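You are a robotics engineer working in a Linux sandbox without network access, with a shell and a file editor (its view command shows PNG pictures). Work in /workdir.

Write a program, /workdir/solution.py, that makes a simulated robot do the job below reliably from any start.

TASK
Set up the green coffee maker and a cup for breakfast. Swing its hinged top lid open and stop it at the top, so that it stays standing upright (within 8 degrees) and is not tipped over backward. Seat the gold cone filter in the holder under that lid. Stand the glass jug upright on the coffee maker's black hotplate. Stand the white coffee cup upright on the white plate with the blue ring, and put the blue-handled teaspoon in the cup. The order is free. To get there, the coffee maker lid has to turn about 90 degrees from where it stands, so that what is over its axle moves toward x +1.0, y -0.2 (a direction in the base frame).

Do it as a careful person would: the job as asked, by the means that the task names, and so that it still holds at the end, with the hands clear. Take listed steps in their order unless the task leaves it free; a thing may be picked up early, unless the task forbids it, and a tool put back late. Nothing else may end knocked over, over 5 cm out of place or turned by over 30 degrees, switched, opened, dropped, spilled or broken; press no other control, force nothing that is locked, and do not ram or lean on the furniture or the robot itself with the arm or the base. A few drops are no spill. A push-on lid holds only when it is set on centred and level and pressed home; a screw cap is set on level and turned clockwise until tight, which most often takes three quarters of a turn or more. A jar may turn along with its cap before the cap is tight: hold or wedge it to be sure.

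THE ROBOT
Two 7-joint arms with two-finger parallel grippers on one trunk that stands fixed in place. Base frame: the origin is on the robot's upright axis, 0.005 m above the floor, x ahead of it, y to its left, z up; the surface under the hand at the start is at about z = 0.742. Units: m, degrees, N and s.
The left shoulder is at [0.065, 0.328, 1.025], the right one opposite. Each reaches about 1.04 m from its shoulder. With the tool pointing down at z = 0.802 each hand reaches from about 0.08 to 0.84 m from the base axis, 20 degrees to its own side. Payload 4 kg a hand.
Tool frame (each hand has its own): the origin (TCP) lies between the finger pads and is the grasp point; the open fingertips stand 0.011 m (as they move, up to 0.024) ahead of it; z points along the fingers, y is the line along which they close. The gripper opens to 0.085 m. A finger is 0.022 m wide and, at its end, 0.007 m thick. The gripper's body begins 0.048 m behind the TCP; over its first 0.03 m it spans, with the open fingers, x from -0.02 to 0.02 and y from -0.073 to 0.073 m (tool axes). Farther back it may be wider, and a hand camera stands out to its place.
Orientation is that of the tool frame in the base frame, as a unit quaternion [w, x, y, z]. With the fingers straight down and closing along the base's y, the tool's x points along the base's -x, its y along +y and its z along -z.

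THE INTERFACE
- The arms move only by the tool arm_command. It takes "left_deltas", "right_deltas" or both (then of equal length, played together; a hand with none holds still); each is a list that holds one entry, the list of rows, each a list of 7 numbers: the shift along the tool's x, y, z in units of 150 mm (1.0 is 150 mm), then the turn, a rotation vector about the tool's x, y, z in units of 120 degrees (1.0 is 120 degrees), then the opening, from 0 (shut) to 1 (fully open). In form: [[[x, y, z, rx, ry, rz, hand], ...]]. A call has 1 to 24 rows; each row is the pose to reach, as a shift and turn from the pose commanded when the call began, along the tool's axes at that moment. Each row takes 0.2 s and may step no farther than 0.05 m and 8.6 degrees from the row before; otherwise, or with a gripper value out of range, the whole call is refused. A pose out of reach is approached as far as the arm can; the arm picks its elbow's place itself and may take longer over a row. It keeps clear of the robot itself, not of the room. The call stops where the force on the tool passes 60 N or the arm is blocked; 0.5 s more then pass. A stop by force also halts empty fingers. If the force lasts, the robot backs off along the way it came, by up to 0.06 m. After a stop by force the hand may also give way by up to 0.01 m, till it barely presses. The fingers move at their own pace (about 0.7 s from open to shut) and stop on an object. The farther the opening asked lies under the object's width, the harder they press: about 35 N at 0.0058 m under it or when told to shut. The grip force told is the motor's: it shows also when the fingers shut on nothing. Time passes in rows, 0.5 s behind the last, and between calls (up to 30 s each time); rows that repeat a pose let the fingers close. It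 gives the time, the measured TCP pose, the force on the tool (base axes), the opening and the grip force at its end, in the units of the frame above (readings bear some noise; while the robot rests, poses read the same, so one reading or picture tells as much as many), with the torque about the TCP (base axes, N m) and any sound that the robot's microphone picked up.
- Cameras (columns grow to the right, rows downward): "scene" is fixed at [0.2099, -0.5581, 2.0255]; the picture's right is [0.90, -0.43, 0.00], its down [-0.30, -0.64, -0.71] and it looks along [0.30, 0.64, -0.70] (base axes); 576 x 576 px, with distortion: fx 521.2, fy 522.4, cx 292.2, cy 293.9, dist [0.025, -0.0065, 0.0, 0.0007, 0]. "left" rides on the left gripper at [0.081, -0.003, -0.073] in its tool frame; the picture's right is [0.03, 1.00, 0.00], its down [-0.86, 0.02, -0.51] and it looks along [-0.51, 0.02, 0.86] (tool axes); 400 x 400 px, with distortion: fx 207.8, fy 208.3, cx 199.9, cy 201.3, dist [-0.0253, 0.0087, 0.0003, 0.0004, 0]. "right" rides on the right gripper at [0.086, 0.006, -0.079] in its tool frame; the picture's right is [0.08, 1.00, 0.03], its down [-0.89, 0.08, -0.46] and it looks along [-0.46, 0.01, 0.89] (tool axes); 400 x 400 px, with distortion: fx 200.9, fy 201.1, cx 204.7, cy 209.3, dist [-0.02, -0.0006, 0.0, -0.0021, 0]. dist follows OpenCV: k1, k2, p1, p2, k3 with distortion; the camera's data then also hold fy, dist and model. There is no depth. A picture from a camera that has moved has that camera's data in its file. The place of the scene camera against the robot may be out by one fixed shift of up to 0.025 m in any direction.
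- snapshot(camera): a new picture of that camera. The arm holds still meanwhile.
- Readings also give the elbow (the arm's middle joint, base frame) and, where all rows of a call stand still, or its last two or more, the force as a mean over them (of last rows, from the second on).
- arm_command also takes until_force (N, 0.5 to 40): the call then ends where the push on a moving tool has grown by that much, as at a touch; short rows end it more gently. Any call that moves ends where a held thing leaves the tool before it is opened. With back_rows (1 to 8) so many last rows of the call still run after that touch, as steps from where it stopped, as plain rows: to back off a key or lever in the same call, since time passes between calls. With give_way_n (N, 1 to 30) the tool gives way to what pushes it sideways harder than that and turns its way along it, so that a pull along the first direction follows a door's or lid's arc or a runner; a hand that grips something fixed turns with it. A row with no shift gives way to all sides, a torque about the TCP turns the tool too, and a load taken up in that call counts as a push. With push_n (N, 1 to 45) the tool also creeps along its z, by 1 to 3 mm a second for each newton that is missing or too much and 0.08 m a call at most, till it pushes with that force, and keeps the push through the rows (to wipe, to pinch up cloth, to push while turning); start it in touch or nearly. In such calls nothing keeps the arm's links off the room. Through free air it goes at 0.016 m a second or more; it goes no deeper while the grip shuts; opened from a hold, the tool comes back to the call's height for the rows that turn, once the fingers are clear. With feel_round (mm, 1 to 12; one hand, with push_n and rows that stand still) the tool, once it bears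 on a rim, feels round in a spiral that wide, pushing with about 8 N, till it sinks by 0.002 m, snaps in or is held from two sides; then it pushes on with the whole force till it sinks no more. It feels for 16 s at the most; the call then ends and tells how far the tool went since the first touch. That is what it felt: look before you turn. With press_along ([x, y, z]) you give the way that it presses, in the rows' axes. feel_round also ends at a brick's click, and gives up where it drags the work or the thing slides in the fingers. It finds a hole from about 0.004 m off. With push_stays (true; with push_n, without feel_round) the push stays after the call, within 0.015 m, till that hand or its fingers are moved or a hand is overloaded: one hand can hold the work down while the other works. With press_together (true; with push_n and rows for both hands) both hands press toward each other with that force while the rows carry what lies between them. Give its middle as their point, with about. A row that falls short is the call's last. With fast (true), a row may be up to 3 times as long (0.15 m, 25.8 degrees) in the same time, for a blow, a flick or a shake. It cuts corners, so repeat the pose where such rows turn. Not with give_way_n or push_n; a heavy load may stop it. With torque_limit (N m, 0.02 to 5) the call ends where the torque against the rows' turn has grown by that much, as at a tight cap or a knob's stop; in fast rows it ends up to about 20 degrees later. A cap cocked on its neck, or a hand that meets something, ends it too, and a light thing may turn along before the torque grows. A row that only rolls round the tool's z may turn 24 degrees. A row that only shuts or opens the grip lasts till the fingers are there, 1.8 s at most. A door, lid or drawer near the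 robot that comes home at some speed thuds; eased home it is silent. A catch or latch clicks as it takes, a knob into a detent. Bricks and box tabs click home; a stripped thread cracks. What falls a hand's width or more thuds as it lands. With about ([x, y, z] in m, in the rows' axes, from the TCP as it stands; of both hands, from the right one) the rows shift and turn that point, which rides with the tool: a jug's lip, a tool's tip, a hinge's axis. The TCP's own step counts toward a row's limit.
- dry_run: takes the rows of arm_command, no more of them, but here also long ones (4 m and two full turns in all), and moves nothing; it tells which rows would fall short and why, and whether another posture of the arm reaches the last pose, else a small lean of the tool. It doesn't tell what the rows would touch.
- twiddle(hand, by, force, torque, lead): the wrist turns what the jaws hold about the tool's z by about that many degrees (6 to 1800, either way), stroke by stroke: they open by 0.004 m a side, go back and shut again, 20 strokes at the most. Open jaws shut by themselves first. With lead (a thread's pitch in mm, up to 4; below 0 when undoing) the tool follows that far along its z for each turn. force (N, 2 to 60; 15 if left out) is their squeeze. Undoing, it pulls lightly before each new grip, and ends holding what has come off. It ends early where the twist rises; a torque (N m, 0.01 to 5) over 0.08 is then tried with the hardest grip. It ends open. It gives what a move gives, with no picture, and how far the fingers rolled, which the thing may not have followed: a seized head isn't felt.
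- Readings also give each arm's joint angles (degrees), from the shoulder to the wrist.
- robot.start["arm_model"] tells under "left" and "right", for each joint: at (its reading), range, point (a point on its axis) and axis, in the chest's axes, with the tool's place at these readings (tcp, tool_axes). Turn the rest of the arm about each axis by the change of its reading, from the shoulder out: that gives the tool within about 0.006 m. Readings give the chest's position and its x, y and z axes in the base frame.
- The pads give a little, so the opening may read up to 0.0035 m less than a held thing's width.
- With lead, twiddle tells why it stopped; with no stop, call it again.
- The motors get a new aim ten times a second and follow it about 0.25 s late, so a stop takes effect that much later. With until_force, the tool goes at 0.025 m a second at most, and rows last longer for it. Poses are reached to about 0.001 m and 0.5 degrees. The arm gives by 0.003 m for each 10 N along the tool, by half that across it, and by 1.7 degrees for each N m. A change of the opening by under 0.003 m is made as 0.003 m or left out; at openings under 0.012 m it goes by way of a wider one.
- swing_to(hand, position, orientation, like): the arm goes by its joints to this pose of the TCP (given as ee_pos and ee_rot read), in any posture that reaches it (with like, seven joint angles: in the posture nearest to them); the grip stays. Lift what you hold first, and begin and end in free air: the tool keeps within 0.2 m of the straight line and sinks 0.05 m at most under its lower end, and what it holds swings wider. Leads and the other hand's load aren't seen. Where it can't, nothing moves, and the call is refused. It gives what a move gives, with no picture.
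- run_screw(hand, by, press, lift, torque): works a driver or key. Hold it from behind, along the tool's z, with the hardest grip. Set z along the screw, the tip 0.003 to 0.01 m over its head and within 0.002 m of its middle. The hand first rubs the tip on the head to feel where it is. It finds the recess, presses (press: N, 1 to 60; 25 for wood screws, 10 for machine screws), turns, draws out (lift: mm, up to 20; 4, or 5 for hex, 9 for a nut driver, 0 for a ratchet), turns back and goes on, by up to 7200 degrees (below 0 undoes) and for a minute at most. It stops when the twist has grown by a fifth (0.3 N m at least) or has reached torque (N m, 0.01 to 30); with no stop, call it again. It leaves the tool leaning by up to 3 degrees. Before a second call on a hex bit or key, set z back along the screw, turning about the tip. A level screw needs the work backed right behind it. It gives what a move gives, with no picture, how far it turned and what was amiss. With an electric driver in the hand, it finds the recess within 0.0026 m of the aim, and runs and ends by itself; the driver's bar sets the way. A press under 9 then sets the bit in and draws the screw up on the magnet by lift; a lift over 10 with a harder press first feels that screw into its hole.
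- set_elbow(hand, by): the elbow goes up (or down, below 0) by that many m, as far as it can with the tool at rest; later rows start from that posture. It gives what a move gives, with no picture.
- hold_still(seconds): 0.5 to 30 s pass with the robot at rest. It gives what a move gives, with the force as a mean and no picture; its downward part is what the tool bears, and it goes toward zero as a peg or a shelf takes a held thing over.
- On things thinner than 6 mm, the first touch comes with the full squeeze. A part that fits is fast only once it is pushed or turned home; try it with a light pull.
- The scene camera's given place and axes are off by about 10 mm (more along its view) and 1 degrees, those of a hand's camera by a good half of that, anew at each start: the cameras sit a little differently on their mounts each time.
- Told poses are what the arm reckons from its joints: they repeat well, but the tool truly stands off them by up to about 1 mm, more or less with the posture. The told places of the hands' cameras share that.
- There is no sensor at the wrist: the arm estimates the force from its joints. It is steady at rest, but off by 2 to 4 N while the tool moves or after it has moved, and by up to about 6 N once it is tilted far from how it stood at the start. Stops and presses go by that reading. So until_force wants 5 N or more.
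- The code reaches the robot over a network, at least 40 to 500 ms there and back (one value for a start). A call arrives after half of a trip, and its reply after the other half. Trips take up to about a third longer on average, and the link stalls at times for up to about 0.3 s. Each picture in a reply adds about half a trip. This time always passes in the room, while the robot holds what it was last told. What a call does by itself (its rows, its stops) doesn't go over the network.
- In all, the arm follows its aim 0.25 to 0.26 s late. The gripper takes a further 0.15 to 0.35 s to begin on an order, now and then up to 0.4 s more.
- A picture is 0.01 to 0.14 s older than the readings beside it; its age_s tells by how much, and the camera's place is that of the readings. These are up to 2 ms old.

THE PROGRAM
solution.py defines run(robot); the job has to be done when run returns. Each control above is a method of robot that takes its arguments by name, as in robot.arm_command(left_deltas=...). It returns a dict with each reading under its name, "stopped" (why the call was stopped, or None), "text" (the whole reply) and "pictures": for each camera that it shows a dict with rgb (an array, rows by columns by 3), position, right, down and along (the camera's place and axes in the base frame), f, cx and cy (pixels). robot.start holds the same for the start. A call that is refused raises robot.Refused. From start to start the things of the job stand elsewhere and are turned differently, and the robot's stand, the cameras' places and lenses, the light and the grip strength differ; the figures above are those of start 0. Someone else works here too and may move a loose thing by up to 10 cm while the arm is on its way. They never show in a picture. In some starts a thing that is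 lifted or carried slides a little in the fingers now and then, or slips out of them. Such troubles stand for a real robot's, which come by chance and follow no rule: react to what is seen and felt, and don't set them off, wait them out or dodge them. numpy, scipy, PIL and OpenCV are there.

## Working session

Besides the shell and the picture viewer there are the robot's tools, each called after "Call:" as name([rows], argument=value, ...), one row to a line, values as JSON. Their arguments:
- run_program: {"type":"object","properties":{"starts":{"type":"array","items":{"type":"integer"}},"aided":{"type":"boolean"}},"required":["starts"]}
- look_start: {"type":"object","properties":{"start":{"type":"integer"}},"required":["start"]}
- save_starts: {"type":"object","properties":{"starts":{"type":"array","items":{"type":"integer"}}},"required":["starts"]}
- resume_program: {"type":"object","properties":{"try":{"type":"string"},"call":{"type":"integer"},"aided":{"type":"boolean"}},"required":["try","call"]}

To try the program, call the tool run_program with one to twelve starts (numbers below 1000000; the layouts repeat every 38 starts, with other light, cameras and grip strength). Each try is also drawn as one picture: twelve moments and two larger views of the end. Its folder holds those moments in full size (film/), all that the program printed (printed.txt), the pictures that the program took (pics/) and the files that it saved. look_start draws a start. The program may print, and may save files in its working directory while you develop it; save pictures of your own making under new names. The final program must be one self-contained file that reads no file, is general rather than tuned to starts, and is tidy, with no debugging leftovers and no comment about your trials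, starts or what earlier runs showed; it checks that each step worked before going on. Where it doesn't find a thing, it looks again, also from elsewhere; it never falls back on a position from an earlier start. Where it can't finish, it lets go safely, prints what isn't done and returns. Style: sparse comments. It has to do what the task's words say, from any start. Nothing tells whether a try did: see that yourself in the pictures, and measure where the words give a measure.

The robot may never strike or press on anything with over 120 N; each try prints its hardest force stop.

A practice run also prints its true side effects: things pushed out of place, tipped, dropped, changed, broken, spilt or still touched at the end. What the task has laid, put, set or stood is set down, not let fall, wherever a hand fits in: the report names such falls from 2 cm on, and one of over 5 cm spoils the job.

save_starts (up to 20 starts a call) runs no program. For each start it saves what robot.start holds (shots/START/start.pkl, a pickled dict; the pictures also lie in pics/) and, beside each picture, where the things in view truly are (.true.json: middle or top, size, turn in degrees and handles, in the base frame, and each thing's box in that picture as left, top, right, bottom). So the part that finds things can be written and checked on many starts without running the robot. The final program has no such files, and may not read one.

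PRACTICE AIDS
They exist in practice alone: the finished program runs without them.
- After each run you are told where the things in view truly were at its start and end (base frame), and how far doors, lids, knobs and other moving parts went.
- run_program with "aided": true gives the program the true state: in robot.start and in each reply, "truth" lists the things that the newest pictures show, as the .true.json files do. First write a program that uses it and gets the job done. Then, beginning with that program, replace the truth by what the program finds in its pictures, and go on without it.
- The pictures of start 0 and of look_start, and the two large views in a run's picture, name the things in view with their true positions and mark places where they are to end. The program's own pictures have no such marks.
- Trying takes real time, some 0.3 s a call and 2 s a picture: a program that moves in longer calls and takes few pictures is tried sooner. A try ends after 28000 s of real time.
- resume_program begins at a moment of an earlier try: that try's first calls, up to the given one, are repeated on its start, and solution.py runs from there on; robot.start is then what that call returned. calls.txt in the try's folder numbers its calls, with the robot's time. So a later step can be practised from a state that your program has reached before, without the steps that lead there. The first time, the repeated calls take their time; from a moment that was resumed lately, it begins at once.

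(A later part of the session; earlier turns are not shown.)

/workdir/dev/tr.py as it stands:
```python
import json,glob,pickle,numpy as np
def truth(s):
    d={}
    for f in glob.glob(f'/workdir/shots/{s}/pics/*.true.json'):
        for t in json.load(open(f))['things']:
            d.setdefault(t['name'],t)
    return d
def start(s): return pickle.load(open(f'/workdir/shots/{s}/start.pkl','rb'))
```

```bash
cd /workdir/dev; python3 -c "
from tr import *
import cv2
for k in range(0,36,12):
  ims=[]
  for i in range(k,k+12):
    im=start(i)['pictures']['scene']['rgb'][:,:,::-1].copy()
    im=cv2.resize(im[236:576,170:510],None,fx=1.4,fy=1.4,interpolation=cv2.INTER_CUBIC)
    cv2.putText(im,str(i),(5,20),0,.7,(0,0,255),2)
    ims.append(im)
  cv2.imwrite(f'm{k}.png',np.vstack([np.hstack(ims[r*4:r*4+4]) for r in range(3)]))
for i in range(38):
  t=truth(i); s=start(i)
  def g(n):
    x=t.get(n)
    return '%.3f %6.3f %5d'%(*x['centre'][:2],x['yaw']) if x else '       none       '
  h=t['coffee maker hotplate']
  print('%2d'%i,h['top'],h['yaw'],'|',' | '.join(g(n) for n in ['coffee filter','coffee jug','coffee cup','side plate','teaspoon']),t['coffee maker lid']['now'], s['pictures']['scene']['position'],s['right_ee_pos'])
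"
```

```text
 0 [0.617, 0.08, 0.925] -99.0 | 0.380 -0.137   175 | 0.420  0.251   145 | 0.679 -0.098    38 | 0.418  0.052   -79 | 0.597 -0.169     9 -0.0 [ 0.2099 -0.5581  2.0255] [0.3735, -0.3346, 1.1294]
 1 [0.624, 0.071, 0.939] -100.0 | 0.439 -0.177   -87 | 0.432  0.242   -38 | 0.600 -0.096   138 | 0.404  0.041  -102 | 0.594 -0.197   -19 -0.0 [ 0.3368 -0.7491  1.8848] [0.3734, -0.3349, 1.1295]
 2 [0.6, 0.197, 0.93] -88.0 | 0.426 -0.059   -79 | 0.397  0.293    -7 | 0.650  0.022   -88 | 0.405  0.099  -100 | 0.587 -0.015    91 -0.0 [ 0.185  -0.5213  2.0297] [0.3732, -0.3358, 1.1285]
 3 [0.661, 0.13, 0.928] -93.0 | 0.454 -0.135   -86 | 0.426  0.259    18 | 0.673 -0.113   -75 | 0.452  0.071   -97 | 0.773 -0.112   -70 -0.0 [ 0.3807 -0.702   1.9419] [0.3736, -0.3354, 1.1294]
 4 [0.63, 0.034, 0.935] -100.0 | 0.401 -0.179   -89 | 0.409  0.190  -117 | 0.593 -0.144  -105 | 0.430  0.017   -89 | 0.667 -0.242    85 -0.0 [0.2297 0.5431 2.0634] [0.3736, -0.3354, 1.1295]
 5 [0.652, 0.18, 0.922] -90.0 | 0.447 -0.069   -62 | 0.434  0.284    12 | 0.711  0.022    -7 | 0.450  0.092   -73 | 0.612 -0.029   111 -0.0 [ 0.5126 -0.7144  1.9162] [0.3733, -0.3356, 1.1293]
 6 [0.611, 0.131, 0.922] -88.0 | 0.494 -0.111   180 | 0.354  0.239    90 | 0.741 -0.047   113 | 0.409  0.050   -94 | 0.615 -0.037    62 -0.0 [ 0.4591 -0.6297  2.0163] [0.3731, -0.3355, 1.1297]
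 7 [0.609, 0.063, 0.939] -92.0 | 0.434 -0.178   -77 | 0.375  0.183  -177 | 0.688 -0.110   -12 | 0.399 -0.004   -75 | 0.549 -0.179   100 -0.0 [ 0.2915 -1.1123  1.9588] [0.3737, -0.3356, 1.1294]
 8 [0.614, 0.08, 0.934] -101.0 | 0.403 -0.127   -94 | 0.404  0.218    -3 | 0.649 -0.087  -114 | 0.407  0.041   -98 | 0.556 -0.165    11 -0.0 [0.0026 0.4512 2.0152] [0.3737, -0.3349, 1.1295]
 9 [0.62, 0.106, 0.937] -93.0 | 0.434 -0.117  -102 | 0.427  0.244    14 | 0.678 -0.051   102 | 0.414  0.063  -100 | 0.629 -0.180  -170 -0.0 [ 0.619  -0.6182  2.0135] [0.3731, -0.3353, 1.1293]
10 [0.604, 0.069, 0.93] -96.0 | 0.395 -0.165  -108 | 0.425  0.210    11 | 0.635 -0.125   178 | 0.413  0.007   -90 | 0.635 -0.211  -159 -0.0 [ 0.1569 -0.5174  2.0391] [0.3741, -0.3349, 1.1293]
11 [0.629, 0.027, 0.931] -98.0 | 0.396 -0.201     9 | 0.442  0.163    10 | 0.595 -0.231   -80 | 0.428 -0.031  -110 | 0.703 -0.163  -130 -0.0 [ 0.5493 -0.6086  2.0435] [0.3732, -0.3354, 1.1293]
12 [0.61, 0.111, 0.935] -95.0 | 0.481 -0.122   -76 | 0.357  0.276   103 | 0.621 -0.051   -85 | 0.400  0.055   -94 | 0.613 -0.172   -14 -0.0 [-0.1489  0.5202  1.876 ] [0.3732, -0.3351, 1.1292]
13 [0.613, 0.067, 0.934] -100.0 | 0.393 -0.144   -98 | 0.443  0.199    -7 | 0.581 -0.118   -15 | 0.395  0.031   -83 | 0.556 -0.201     7 -0.0 [0.138  0.5055 2.0197] [0.3734, -0.3354, 1.1293]
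14 [0.66, 0.095, 0.927] -92.0 | 0.514 -0.152   -90 | 0.481  0.211    10 | 0.744 -0.062   -47 | 0.457  0.032   -81 | 0.684 -0.155     9 -0.0 [ 0.4718 -0.6448  1.9767] [0.3729, -0.3351, 1.1296]
15 [0.626, 0.027, 0.93] -99.0 | 0.429 -0.193    71 | 0.448  0.170    -2 | 0.612 -0.132   -85 | 0.398 -0.012   178 | 0.653 -0.222    12 -0.0 [ 0.1711 -0.4791  2.0679] [0.3731, -0.3351, 1.1292]
16 [0.624, 0.032, 0.932] -92.0 | 0.393 -0.217   -86 | 0.423  0.152     9 | 0.694 -0.167    54 | 0.418 -0.025   -78 | 0.572 -0.258   172 -0.0 [0.1484 0.4745 2.0462] [0.3732, -0.3352, 1.1292]
17 [0.64, 0.095, 0.928] -94.0 | 0.436 -0.149    -4 | 0.450  0.211     3 | 0.684 -0.086  -104 | 0.451  0.036   -99 | 0.611 -0.124   -64 -0.0 [ 0.4808 -1.0123  2.1046] [0.3736, -0.3352, 1.1293]
18 [0.59, 0.175, 0.924] -89.0 | 0.460 -0.087   -58 | 0.400  0.278   -15 | 0.727  0.023   -90 | 0.393  0.108   -96 | 0.663 -0.100    34 -0.0 [ 0.3959 -1.0364  2.0471] [0.3735, -0.3353, 1.1297]
19 [0.625, 0.018, 0.921] -99.0 | 0.458 -0.217  -116 | 0.448  0.154   -13 | 0.683 -0.173    31 | 0.398 -0.038   -83 | 0.601 -0.261     8 -0.0 [ 0.3279 -0.5427  2.0628] [0.3737, -0.3355, 1.129]
20 [0.624, 0.195, 0.927] -88.0 | 0.463 -0.075    20 | 0.405  0.347    21 | 0.641  0.024    29 | 0.405  0.088   175 | 0.688 -0.064   -13 -0.0 [ 0.2812 -0.461   2.0717] [0.3735, -0.3356, 1.1292]
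21 [0.659, 0.064, 0.921] -101.0 | 0.459 -0.156   175 | 0.440  0.225   -85 | 0.735 -0.115   -48 | 0.466  0.024  -104 | 0.577 -0.158   -81 -0.0 [ 0.4027 -0.576   2.0684] [0.3733, -0.3348, 1.1295]
22 [0.589, 0.141, 0.937] -89.0 | 0.438 -0.101    76 | 0.346  0.277    36 | 0.621 -0.031   -91 | 0.399  0.077   -74 | 0.625 -0.142    10 -0.0 [ 0.6019 -0.5763  2.04  ] [0.3737, -0.3348, 1.1293]
23 [0.603, 0.153, 0.922] -89.0 | 0.427 -0.106  -101 | 0.395  0.257   -13 | 0.636 -0.007   -11 | 0.377  0.082    20 | 0.590 -0.093    -2 -0.0 [ 0.3737 -1.3906  2.2518] [0.3736, -0.3353, 1.1292]
24 [0.644, 0.057, 0.927] -96.0 | 0.402 -0.192   173 | 0.415  0.189    26 | 0.615 -0.104   -47 | 0.441 -0.006   -90 | 0.712 -0.121   -59 -0.0 [ 0.3247 -0.7676  1.8433] [0.3734, -0.3355, 1.1295]
25 [0.613, 0.201, 0.927] -88.0 | 0.472 -0.063    -9 | 0.388  0.300  -154 | 0.612  0.019    12 | 0.412  0.132   -70 | 0.693 -0.061   172 -0.0 [ 0.436  -0.5917  2.0278] [0.3733, -0.3351, 1.1288]
26 [0.651, 0.094, 0.923] -91.0 | 0.485 -0.171   100 | 0.449  0.243    99 | 0.652 -0.057  -161 | 0.438  0.019   -69 | 0.725 -0.170   176 -0.0 [ 0.6585 -0.6627  1.9571] [0.3741, -0.3355, 1.1297]
27 [0.632, 0.098, 0.921] -100.0 | 0.413 -0.124  -107 | 0.454  0.258   101 | 0.709 -0.062    90 | 0.402  0.062   -85 | 0.612 -0.178   176 -0.0 [-0.0553  0.5558  1.836 ] [0.3731, -0.3351, 1.129]
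28 [0.616, 0.079, 0.93] -100.0 | 0.405 -0.162    15 | 0.437  0.235    -3 | 0.555 -0.097     7 | 0.402  0.027   -87 | 0.713 -0.150  -102 -0.0 [ 0.4503 -0.6526  2.    ] [0.3734, -0.335, 1.1291]
29 [0.623, 0.051, 0.931] -99.0 | 0.406 -0.192   -17 | 0.439  0.218   104 | 0.592 -0.115   173 | 0.414 -0.011  -110 | 0.553 -0.175   156 -0.0 [0.0058 0.5388 1.9044] [0.3734, -0.3354, 1.1293]
30 [0.622, 0.204, 0.931] -88.0 | 0.525 -0.055    83 | 0.409  0.317  -153 | 0.700  0.030   -50 | 0.425  0.149  -103 | 0.719 -0.064    14 -0.0 [ 0.4447 -0.7818  1.7739] [0.3734, -0.3349, 1.1295]
31 [0.617, 0.144, 0.928] -93.0 | 0.380 -0.104   174 | 0.437  0.257   -13 | 0.636 -0.038   107 | 0.392  0.080  -111 | 0.671 -0.144    -8 -0.0 [ 0.2907 -0.6141  1.9939] [0.3733, -0.3354, 1.1294]
32 [0.644, 0.098, 0.93] -93.0 | 0.465 -0.146   -91 | 0.451  0.221  -111 | 0.730 -0.063    85 | 0.443  0.024   -79 | 0.616 -0.087   -47 -0.0 [ 0.2639 -0.4842  2.0751] [0.3735, -0.3351, 1.1294]
33 [0.649, 0.101, 0.938] -90.0 | 0.425 -0.169    66 | 0.466  0.219    -8 | 0.691 -0.051    -8 | 0.420  0.043     9 | 0.645 -0.162  -178 -0.0 [ 0.5262 -0.6805  1.9451] [0.374, -0.3356, 1.1296]
34 [0.608, 0.006, 0.933] -99.0 | 0.418 -0.209   177 | 0.438  0.146   -14 | 0.629 -0.151   -47 | 0.399 -0.032  -100 | 0.617 -0.249    -3 -0.0 [ 0.5044 -0.6354  2.0217] [0.373, -0.3356, 1.1299]
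35 [0.663, 0.167, 0.94] -90.0 | 0.504 -0.075   -83 | 0.464  0.298   157 | 0.645  0.001    24 | 0.452  0.104   -76 | 0.761 -0.067   -95 -0.0 [ 0.18   -0.4973  2.0093] [0.3733, -0.3357, 1.1291]
36 [0.595, 0.096, 0.932] -99.0 | 0.371 -0.144    81 | 0.400  0.253   -11 | 0.606 -0.068    69 | 0.383  0.072   -78 | 0.577 -0.177  -173 -0.0 [ 0.2662 -0.6293  2.006 ] [0.3733, -0.3361, 1.1291]
37 [0.635, 0.009, 0.926] -99.0 | 0.438 -0.211   -94 | 0.448  0.148     2 | 0.607 -0.152    12 | 0.441 -0.026   -93 | 0.595 -0.246     5 -0.0 [ 0.5542 -0.7434  1.8859] [0.3734, -0.3353, 1.1297]
```

View /workdir/dev/m0.png

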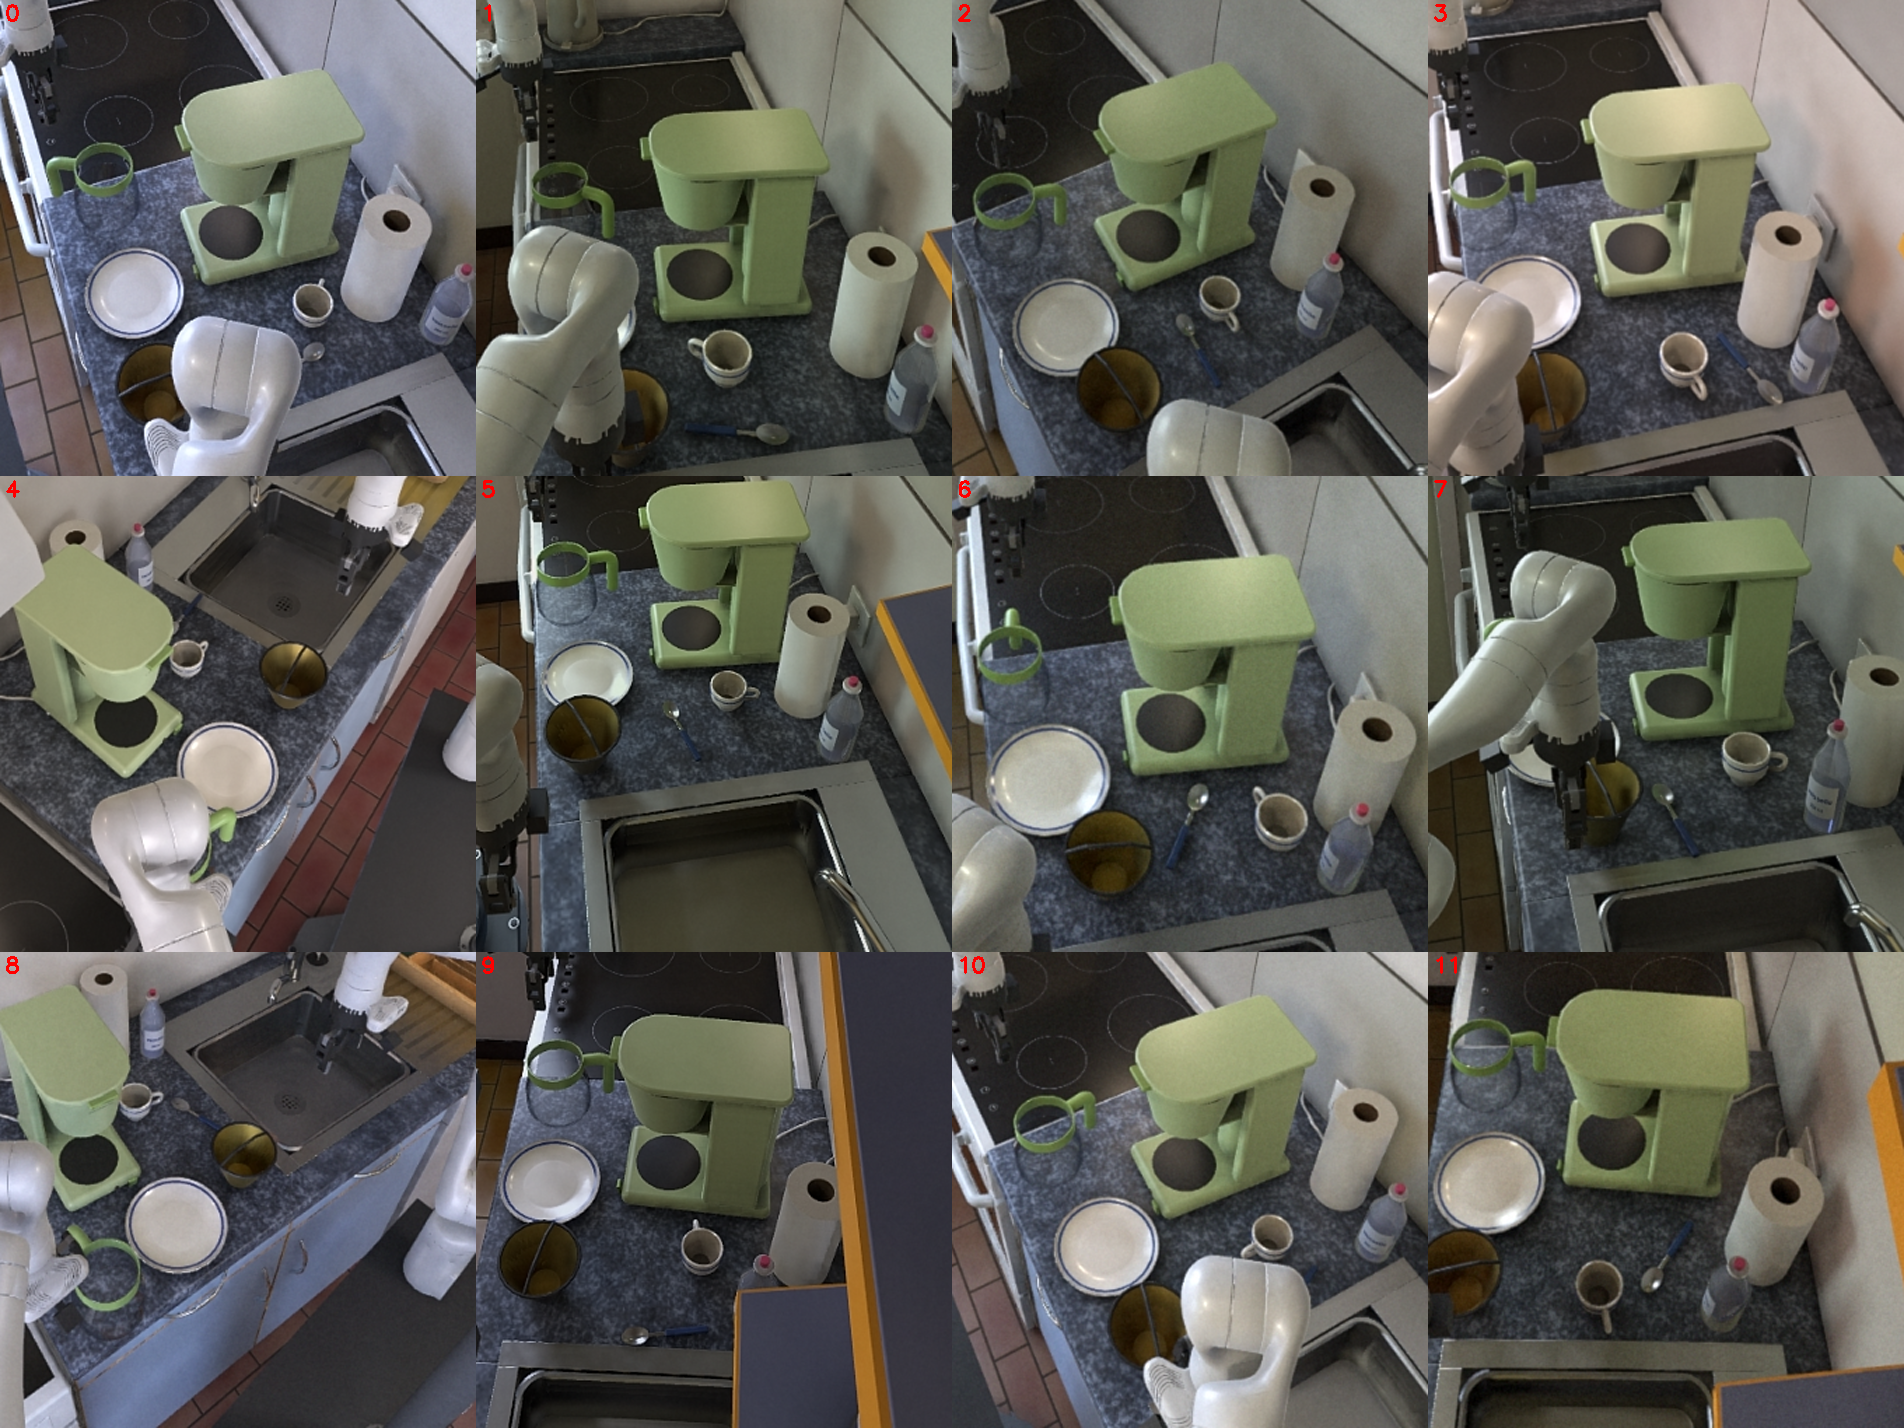

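```bash
cd /workdir/dev; python3 -c "
from tr import *
import cv2
ims=[]
for i in [23,17,18,12,27,26,30,4,22]:
    im=start(i)['pictures']['scene']['rgb'][:,:,::-1].copy()
    cv2.putText(im,str(i),(5,20),0,.7,(0,0,255),2)
    ims.append(im)
cv2.imwrite(f'a.png',np.vstack([np.hstack(ims[r*3:r*3+3]) for r in range(3)]))
names={}
for i in range(38):
  for n,t in truth(i).items(): names.setdefault(n,(i,t))
for n,v in names.items(): print(v)
"
```

```text
(0, {'name': 'coffee maker lid', 'centre': [0.665, 0.072, 1.208], 'handles': [[0.527, 0.094, 1.207]], 'moves': 'turns', 'axis': [0.16, 0.99, 0.0], 'pivot': [0.795, 0.051, 1.207], 'now': -0.0, 'shut_open': [0.0, 100.0], 'box': [295, 285, 431, 357]})
(0, {'name': 'coffee filter', 'centre': [0.38, -0.137, 0.949], 'size': [0.126, 0.12, 0.108], 'yaw': 175.0, 'tilt': 0, 'foot_top_z': [0.895, 1.003], 'handles': [[0.38, -0.137, 0.999]], 'box': [252, 479, 303, 540]})
(0, {'name': 'coffee jug', 'centre': [0.42, 0.251, 0.965], 'size': [0.173, 0.124, 0.139], 'yaw': 145.0, 'tilt': 0, 'foot_top_z': [0.895, 1.035], 'handles': [[0.361, 0.292, 0.975]], 'box': [203, 338, 270, 404]})
(0, {'name': 'coffee maker hotplate', 'top': [0.617, 0.08, 0.925], 'size': [0.12, 0.12], 'yaw': -99.0})
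(0, {'name': 'coffee cup', 'centre': [0.679, -0.098, 0.921], 'size': [0.09, 0.061, 0.052], 'yaw': 38.0, 'tilt': 0, 'foot_top_z': [0.895, 0.947], 'box': [378, 435, 408, 470]})
(0, {'name': 'side plate', 'centre': [0.418, 0.052, 0.905], 'size': [0.169, 0.169, 0.02], 'yaw': -79.0, 'tilt': 0, 'foot_top_z': [0.895, 0.915], 'box': [231, 413, 301, 478]})
(0, {'name': 'teaspoon', 'centre': [0.597, -0.169, 0.899], 'size': [0.127, 0.026, 0.008], 'yaw': 9.0, 'tilt': 0, 'foot_top_z': [0.895, 0.903], 'box': [385, 480, 402, 496]})
(0, {'name': 'coffee cup1', 'top': [0.668, -0.106, 0.899], 'size': [0.026, 0.026], 'yaw': 38.0})
(0, {'name': 'hob plus key', 'centre': [0.394, 0.421, 0.867], 'handles': [[0.394, 0.421, 0.869]], 'moves': 'slides', 'axis': [0.0, 0.0, -1.0], 'now': -0.0, 'shut_open': [0.0, 0.002]})
(0, {'name': 'hob minus key', 'centre': [0.399, 0.471, 0.867], 'handles': [[0.399, 0.471, 0.869]], 'moves': 'slides', 'axis': [0.0, 0.0, -1.0], 'now': -0.0, 'shut_open': [0.0, 0.002], 'box': [203, 335, 210, 339]})
(0, {'name': 'small front ring key', 'centre': [0.407, 0.56, 0.867], 'handles': [[0.407, 0.56, 0.869]], 'moves': 'slides', 'axis': [0.0, 0.0, -1.0], 'now': -0.0, 'shut_open': [0.0, 0.002]})
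(0, {'name': 'large back ring key', 'centre': [0.413, 0.622, 0.867], 'handles': [[0.413, 0.622, 0.869]], 'moves': 'slides', 'axis': [0.0, 0.0, -1.0], 'now': -0.0, 'shut_open': [0.0, 0.002]})
(0, {'name': 'oven temperature dial', 'centre': [0.331, 0.463, 0.763], 'handles': [[0.323, 0.464, 0.763]], 'moves': 'turns', 'axis': [1.0, -0.09, 0.0], 'pivot': [0.341, 0.462, 0.763], 'now': 0.0, 'shut_open': [0.0, 300.0], 'box': [184, 363, 194, 374]})
(0, {'name': 'tap spout', 'centre': [0.679, -0.537, 0.988], 'handles': [[0.686, -0.55, 0.985]], 'moves': 'turns', 'axis': [0.0, 0.0, 1.0], 'pivot': [0.745, -0.666, 0.898], 'now': 0.0, 'shut_open': [-20.0, 75.0]})
(0, {'name': 'coffee maker switch', 'centre': [0.53, 0.041, 0.911], 'handles': [[0.525, 0.042, 0.918]], 'moves': 'turns', 'axis': [0.16, 0.99, 0.0], 'pivot': [0.531, 0.041, 0.911], 'now': -10.0, 'shut_open': [-10.0, 10.0], 'box': [308, 425, 312, 436]})
(0, {'name': 'coffee maker', 'centre': [0.665, 0.072, 1.048], 'size': [0.16, 0.264, 0.305], 'yaw': -99.0, 'tilt': 0, 'foot_top_z': [0.895, 1.2], 'box': [299, 339, 421, 440]})
(1, {'name': 'small back ring key', 'centre': [0.435, 0.677, 0.882], 'handles': [[0.435, 0.677, 0.883]], 'moves': 'slides', 'axis': [0.0, 0.0, -1.0], 'now': -0.0, 'shut_open': [0.0, 0.002]})
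(2, {'name': 'utensil drawer', 'centre': [0.526, 0.135, 0.773], 'handles': [[0.302, 0.112, 0.788]], 'moves': 'slides', 'axis': [-0.99, -0.1, 0.0], 'now': 0.0, 'shut_open': [0.0, 0.384], 'box': [203, 484, 226, 529]})
(4, {'name': 'washing-up liquid cap', 'centre': [0.788, -0.264, 1.088], 'size': [0.028, 0.028, 0.02], 'yaw': -96.0, 'tilt': 0, 'foot_top_z': [1.078, 1.098], 'box': [263, 269, 273, 280]})
(16, {'name': 'large front ring key', 'centre': [0.351, 0.668, 0.874], 'handles': [[0.351, 0.668, 0.876]], 'moves': 'slides', 'axis': [0.0, 0.0, -1.0], 'now': -0.0, 'shut_open': [0.0, 0.002]})
(24, {'name': 'timer plus key', 'centre': [0.344, 0.574, 0.749], 'handles': [[0.342, 0.574, 0.749]], 'moves': 'slides', 'axis': [1.0, -0.03, 0.0], 'now': -0.0, 'shut_open': [0.0, 0.003]})
```

View /workdir/dev/a.png

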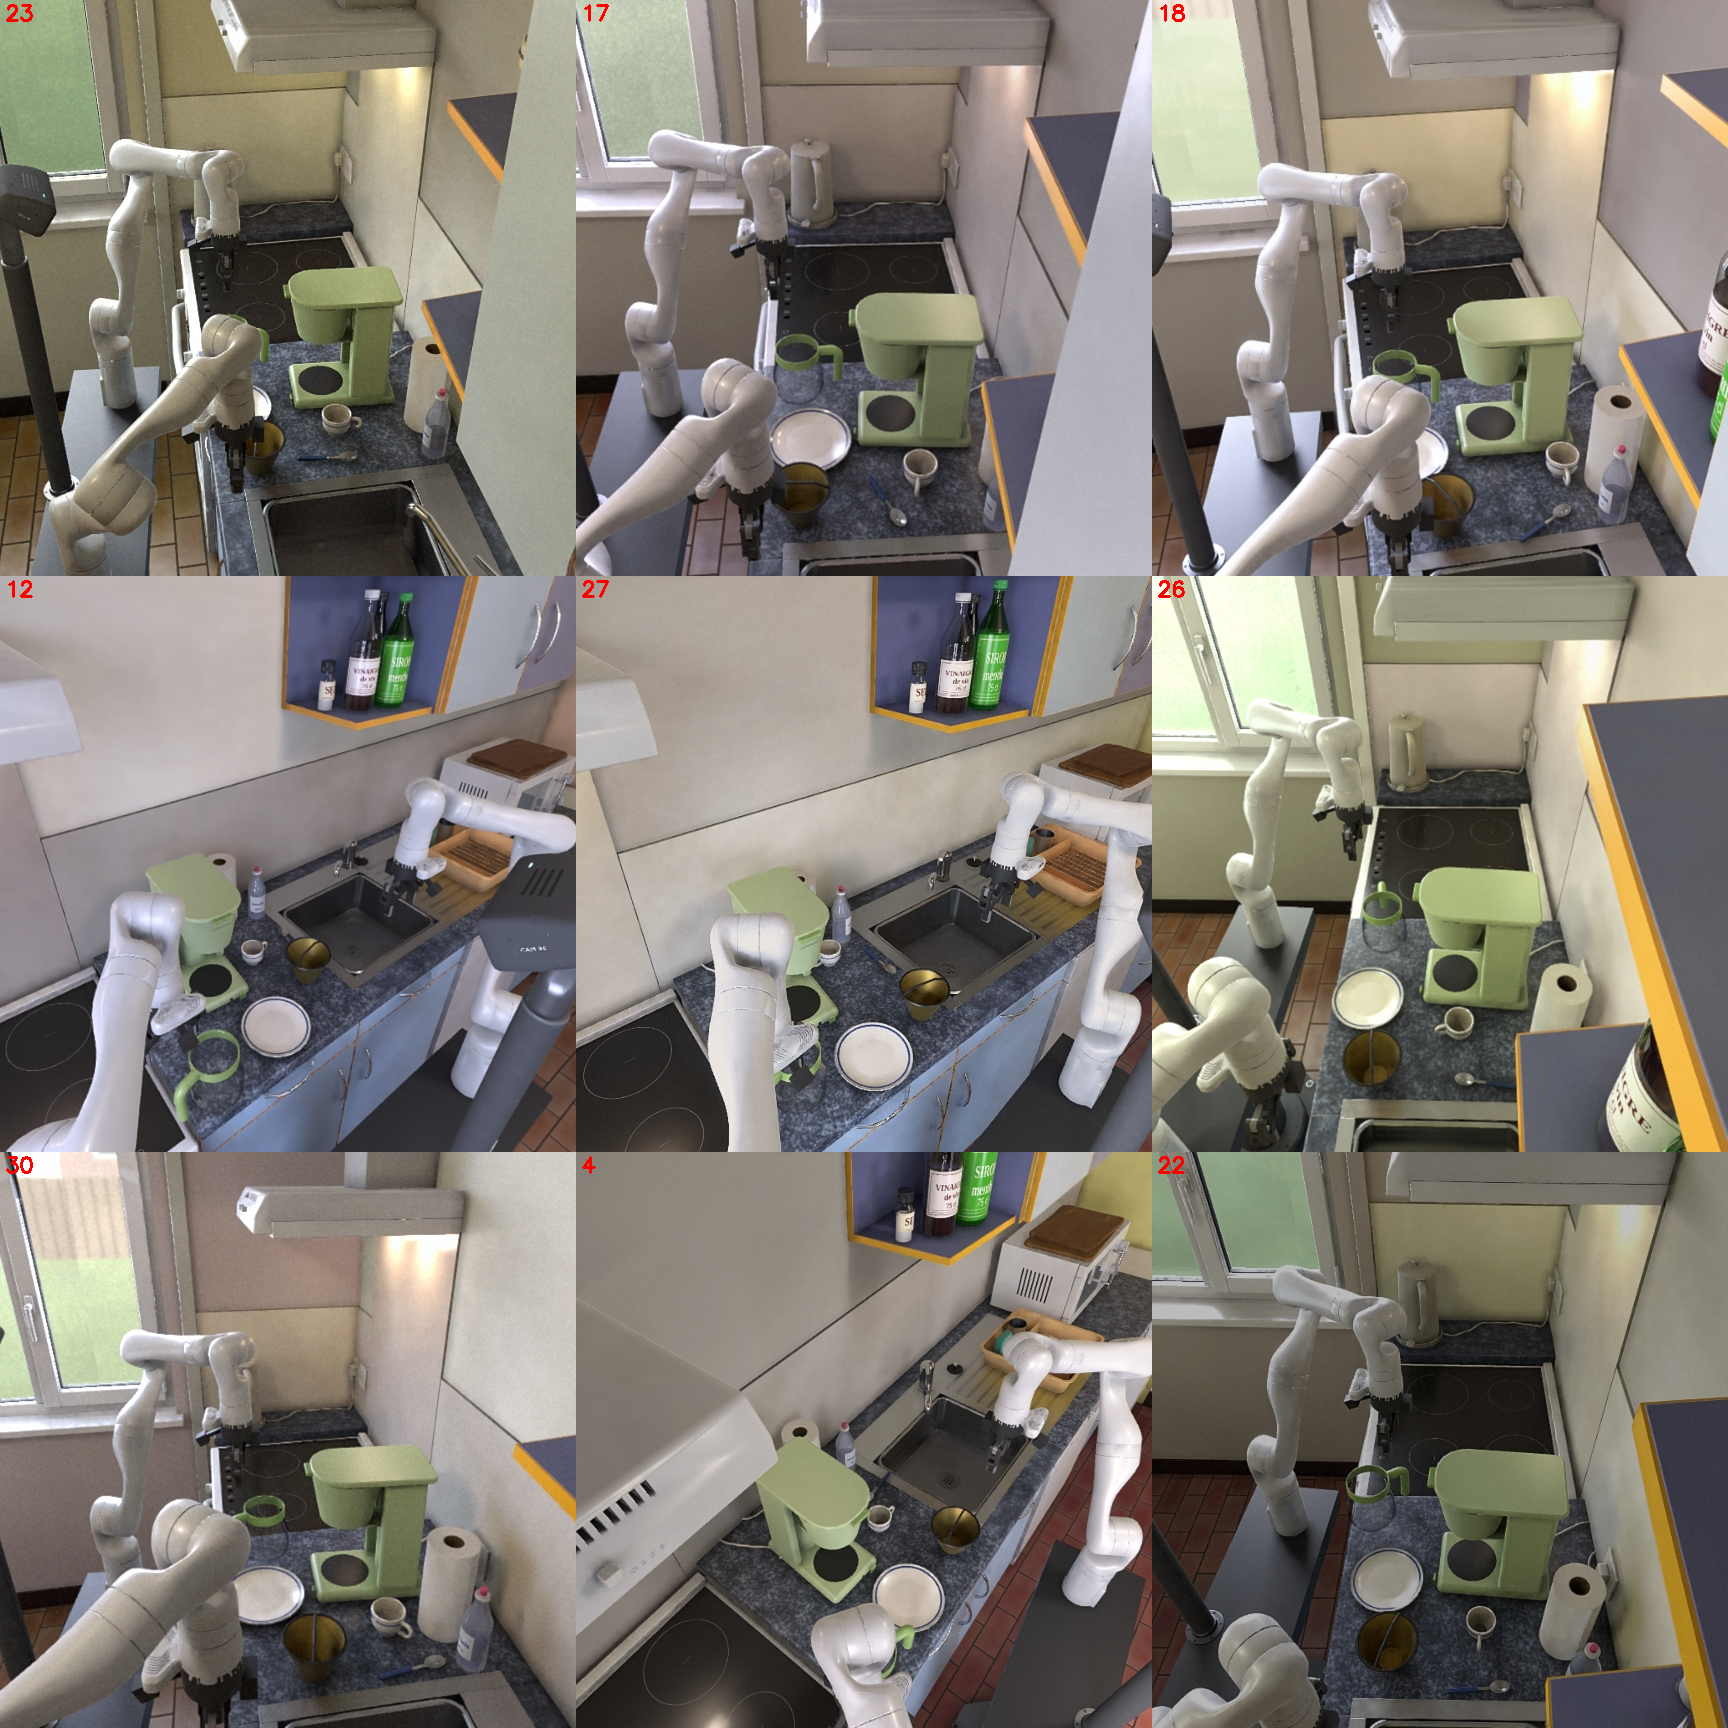

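```bash
cd /workdir/dev; cat > base0.py <<'E'
import pickle
import time
import cv2
import numpy as np
from scipy.spatial.transform import Rotation as Rot

UP = np.array([0.0, 0.0, 1.0])


def unit(v):
    return np.asarray(v, float) / np.linalg.norm(v)


def heading(deg):
    return np.array([np.cos(np.radians(deg)), np.sin(np.radians(deg)), 0.0])


def turn(axis, deg):
    return Rot.from_rotvec(unit(axis) * np.radians(deg)).as_matrix()


def tool_frame(azimuth, lean, roll=0.0):
    """Fingers lean from straight down toward the azimuth; with no roll the camera is on top."""
    h = heading(azimuth)
    s, c = np.sin(np.radians(lean)), np.cos(np.radians(lean))
    z = h * s - UP * c
    x = h * c + UP * s
    return np.column_stack([x, np.cross(z, x), z]) @ turn(UP, roll)


def from_quat(q):
    return Rot.from_quat([q[1], q[2], q[3], q[0]]).as_matrix()


def to_quat(R):
    x, y, z, w = Rot.from_matrix(R).as_quat()
    return [float(w), float(x), float(y), float(z)]


class Rig:
    def __init__(self, robot):
        self.robot = robot
        self.last = robot.start
        self.cmd = {h: self.pose(h) for h in ('left', 'right')}
        self.grip = {h: min(1, self.last[h + '_grip_width'] / .085) for h in ('left', 'right')}
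        self.shots = []

    def pose(self, h):
        return np.array(self.last[h + '_ee_pos']), from_quat(self.last[h + '_ee_rot'])

    def go(self, h, poses, grip=None, step=0.04, ang=8.0, **kw):
        if grip is not None:
            self.grip[h] = grip
        path = []
        p0, R0 = self.cmd[h]
        for p1, R1 in poses:
            p1 = np.asarray(p1, float)
            rv = Rot.from_matrix(R0.T @ R1).as_rotvec()
            n = max(1, int(np.ceil(max(np.linalg.norm(p1 - p0) / step, np.degrees(np.linalg.norm(rv)) / ang))))
            path += [(p0 + (p1 - p0) * k / n, R0 @ Rot.from_rotvec(rv * k / n).as_matrix()) for k in range(1, n + 1)]
            p0, R0 = p1, R1
        for i in range(0, len(path), 24):
            p0, R0 = self.cmd[h]
            rows = [[*map(float, R0.T @ (p - p0) / .15), *map(float, Rot.from_matrix(R0.T @ R).as_rotvec(degrees=True) / 120), float(self.grip[h])] for p, R in path[i:i + 24]]
            self.last = self.robot.arm_command(**{h + '_deltas': [rows]}, **kw)
            self.cmd[h] = path[i:i + 24][-1]
            p, R = self.pose(h)
            print(h, 't', self.last['time'], 'p', p, 'err', np.round((p - self.cmd[h][0]) * 1000, 1), np.round(Rot.from_matrix(self.cmd[h][1].T @ R).as_rotvec(degrees=True), 1), 'F', self.last[h + '_ft_force'], 'w', self.last[h + '_grip_width'], self.last[h + '_gripper_force'], 'q', self.last[h + '_joint angles'], self.last['stopped'], list(self.last.get('pictures', {})))
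            if self.last['stopped']:
                print(self.last['text'])
                self.cmd[h] = (p, R)
                return False
        return True

    def snap(self, cam, tag=''):
        r = self.robot.snapshot(camera=cam)
        d = dict(r['pictures'][cam], cam=cam, tag=tag, reply={k: v for k, v in r.items() if k != 'pictures'}, last={k: v for k, v in self.last.items() if k != 'pictures'})
        self.shots.append(d)
        pickle.dump(self.shots, open('shots.pkl', 'wb'))
        return d
E
cat > e1.py <<'E'

def run(robot):
    g = Rig(robot)
    print([m for m in dir(robot) if not m.startswith('_')])
    g.go('right', [([.37, -.33, 1.2], tool_frame(90, 0))])
    print(g.last['text'], g.last.keys())
    g.go('left', [([.37, .33, 1.2], tool_frame(-90, 0))])
    d = robot.dry_run(right_deltas=[[[0, 0, 0, 0, 0, .75, 1], [0, 0, -4, 0, 0, .75, 1]]])
    print(d)
    g.go('right', [([.42, -.25, 1.2], tool_frame(30, 40))])
    g.go('left', [([.38, .27, 1.2], tool_frame(-30, 40))])
    s = g.snap('right'); print(s['reply'])
    g.snap('left'); g.snap('scene')
    g.go('right', [([.58, -.2, 1.12], tool_frame(70, 35))])
    g.snap('right')
    g.go('right', [([.40, -.05, 1.2], tool_frame(45, 55))])
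    g.snap('right')
    g.go('right', [([.40, -.1, 1.25], tool_frame(0, 0))])
    g.go('left', [([.40, .15, 1.3], tool_frame(-90, 115))])
    g.snap('left'); g.snap('scene')
    g.go('right', [([.40, -.1, 1.25], tool_frame(90, 0))])
    g.snap('left')
    g.go('right', [([.40, -.1, 1.25], tool_frame(90, 0))] * 6, grip=0)
    g.snap('left'); g.snap('right')
E
cat base0.py e1.py > ../solution.py
```

```text
(no output)
```

Call:
run_program(starts=[0], aided=true)

```text
start 0: the program ran to its end; ended at 34 s after 21 calls; force stops 0; side effects: none; picture: runs/003_start0/film.png
truly, at the start (base frame, m): coffee maker lid middle [0.665, 0.072, 1.208], turned to -0.0 degrees (shut 0.0, open 100.0); coffee filter middle [0.38, -0.137, 0.949], turned 175.0 degrees; coffee jug middle [0.42, 0.251, 0.965], turned 145.0 degrees; coffee maker hotplate top [0.617, 0.08, 0.925], turned -99.0 degrees; coffee cup middle [0.679, -0.098, 0.921], turned 38.0 degrees; side plate middle [0.418, 0.052, 0.905], turned -79.0 degrees; teaspoon middle [0.597, -0.169, 0.899], turned 9.0 degrees; coffee cup1 top [0.668, -0.106, 0.899], turned 38.0 degrees; hob plus key middle [0.394, 0.421, 0.867], slid to -0.0 (shut 0.0, open 0.002); hob minus key middle [0.399, 0.471, 0.867], slid to -0.0 (shut 0.0, open 0.002); small front ring key middle [0.407, 0.56, 0.867], slid to -0.0 (shut 0.0, open 0.002); large back ring key middle [0.413, 0.622, 0.867], slid to -0.0 (shut 0.0, open 0.002); oven temperature dial middle [0.331, 0.463, 0.763], turned to 0.0 degrees (shut 0.0, open 300.0); tap spout middle [0.679, -0.537, 0.988], turned to 0.0 degrees (shut -20.0, open 75.0); coffee maker switch middle [0.53, 0.041, 0.911], turned to -10.0 degrees (shut -10.0, open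 10.0); coffee maker middle [0.665, 0.072, 1.048], turned -99.0 degrees
truly, at the end (base frame, m): coffee maker lid middle [0.665, 0.072, 1.208], turned to -0.0 degrees (shut 0.0, open 100.0); coffee filter middle [0.38, -0.137, 0.949], turned 175.0 degrees; coffee jug middle [0.42, 0.251, 0.965], turned 145.0 degrees; coffee maker hotplate top [0.617, 0.08, 0.925], turned -99.0 degrees; coffee cup middle [0.679, -0.098, 0.921], turned 38.0 degrees; side plate middle [0.418, 0.052, 0.905], turned -79.0 degrees; teaspoon middle [0.597, -0.169, 0.899], turned 9.0 degrees; coffee cup1 top [0.668, -0.106, 0.899], turned 38.0 degrees; coffee maker switch middle [0.53, 0.041, 0.911], turned to -10.0 degrees (shut -10.0, open 10.0); coffee maker middle [0.665, 0.072, 1.048], turned -99.0 degrees
truly, parts that move: coffee maker lid turns from 0 (shut) to 100 (open) degrees: -0 at the start, -0 to -0 on the way, -0 at the end; hob plus key slides from 0 (shut) to 2 (open) mm: -0 at the start, -0 to -0 on the way, -0 at the end; hob minus key slides from 0 (shut) to 2 (open) mm: -0 at the start, -0 to -0 on the way, -0 at the end; small front ring key slides from 0 (shut) to 2 (open) mm: -0 at the start, -0 to -0 on the way, -0 at the end; large back ring key slides from 0 (shut) to 2 (open) mm: -0 at the start, -0 to -0 on the way, -0 at the end; oven temperature dial turns from 0 (shut) to 300 (open) degrees: 0 at the start, 0 to 0 on the way, 0 at the end; tap spout turns from -20 (shut) to 75 (open) degrees: 0 at the start, 0 to 0 on the way, 0 at the end; coffee maker switch turns from -10 (shut) to 10 (open) degrees: -10 at the start, -10 to -10 on the way, -10 at the end
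 0.903]}, {'name': 'coffee cup1', 'top': [0.668, -0.106, 0.899], 'size': [0.026, 0.026], 'yaw': 38.0}, {'name': 'hob plus key', 'centre': [0.394, 0.421, 0.867], 'handles': [[0.394, 0.421, 0.869]], 'moves': 'slides', 'axis': [0.0, 0.0, -1.0], 'now': -0.0, 'shut_open': [0.0, 0.002]}, {'name': 'hob minus key', 'centre': [0.399, 0.471, 0.867], 'handles': [[0.399, 0.471, 0.869]], 'moves': 'slides', 'axis': [0.0, 0.0, -1.0], 'now': -0.0, 'shut_open': [0.0, 0.002]}, {'name': 'coffee maker switch', 'centre': [0.53, 0.041, 0.911], 'handles': [[0.525, 0.042, 0.918]], 'moves': 'turns', 'axis': [0.16, 0.99, 0.0], 'pivot': [0.531, 0.041, 0.911], 'now': -10.0, 'shut_open': [-10.0, 10.0]}, {'name': 'coffee maker', 'centre': [0.665, 0.072, 1.048], 'size': [0.16, 0.264, 0.305], 'yaw': -99.0, 'tilt': 0, 'foot_top_z': [0.895, 1.2]}, {'name': 'kitchen roll', 'centre': [0.786, -0.115, 1.003], 'size': [0.103, 0.103, 0.215], 'yaw': -90.0, 'tilt': 0, 'foot_top_z': [0.895, 1.11]}, {'name': 'tap spout', 'centre': [0.679, -0.537, 0.988], 'handles': [[0.686, -0.55, 0.985]], 'moves': 'turns', 'axis': [0.0, 0.0, 1.0], 'pivot': [0.745, -0.666, 0.898], 'now': 0.0, 'shut_open': [-20.0, 75.0]}, {'name': 'small front ring key', 'centre': [0.407, 0.56, 0.867], 'handles': [[0.407, 0.56, 0.869]], 'moves': 'slides', 'axis': [0.0, 0.0, -1.0], 'now': -0.0, 'shut_open': [0.0, 0.002]}, {'name': 'washing-up liquid cap', 'centre': [0.843, -0.213, 1.077], 'size': [0.028, 0.028, 0.02], 'yaw': -46.0, 'tilt': 0, 'foot_top_z': [1.067, 1.087]}]}
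right t 16.1 p [ 0.5802 -0.2004  1.1195] err [ 0.2 -0.4 -0.5] [ 0.3 -0.1 -0. ] F [-1.0, 0.9, 1.6] w 0.0852 0.0 q [132.6, -36.8, 104.2, 78.7, 9.0, 67.2, 50.9] None []
right t 19.2 p [ 0.4002 -0.0497  1.1995] err [ 0.2  0.3 -0.5] [ 0.1 -0.   0.1] F [-0.6, -0.9, 1.5] w 0.0852 0.0 q [62.7, -18.9, 20.2, 116.5, 5.5, 26.3, 1.0] None []
right t 22.3 p [ 0.3997 -0.1003  1.2507] err [-0.3 -0.3  0.7] [-0.1  0.3 -0. ] F [0.7, 0.9, -1.1] w 0.0852 0.0 q [45.5, 17.2, 20.1, 48.2, -6.3, 115.2, -28.9] None []
left t 25.5 p [0.3991 0.1498 1.3004] err [-0.9 -0.2  0.4] [-0.1 -0.   0.1] F [2.6, -2.4, -0.2] w 0.0852 0.1 q [124.5, -95.3, 54.0, 120.6, 2.6, 20.9, 61.5] None []
right t 29.7 p [ 0.4002 -0.1001  1.2501] err [ 0.2 -0.1  0.1] [-0.2  0.  -0.2] F [0.7, 1.3, -0.2] w 0.0852 0.0 q [37.6, 17.2, 6.4, 47.8, -2.0, 115.0, 57.8] None []
right t 33.2 p [ 0.4003 -0.1     1.25  ] err [0.3 0.  0. ] [ 0.  0. -0.] F [0.6, 0.5, 0.4] w 0.0 25.6 q [37.5, 17.3, 6.4, 47.7, -2.0, 115.1, 57.7] None []
```

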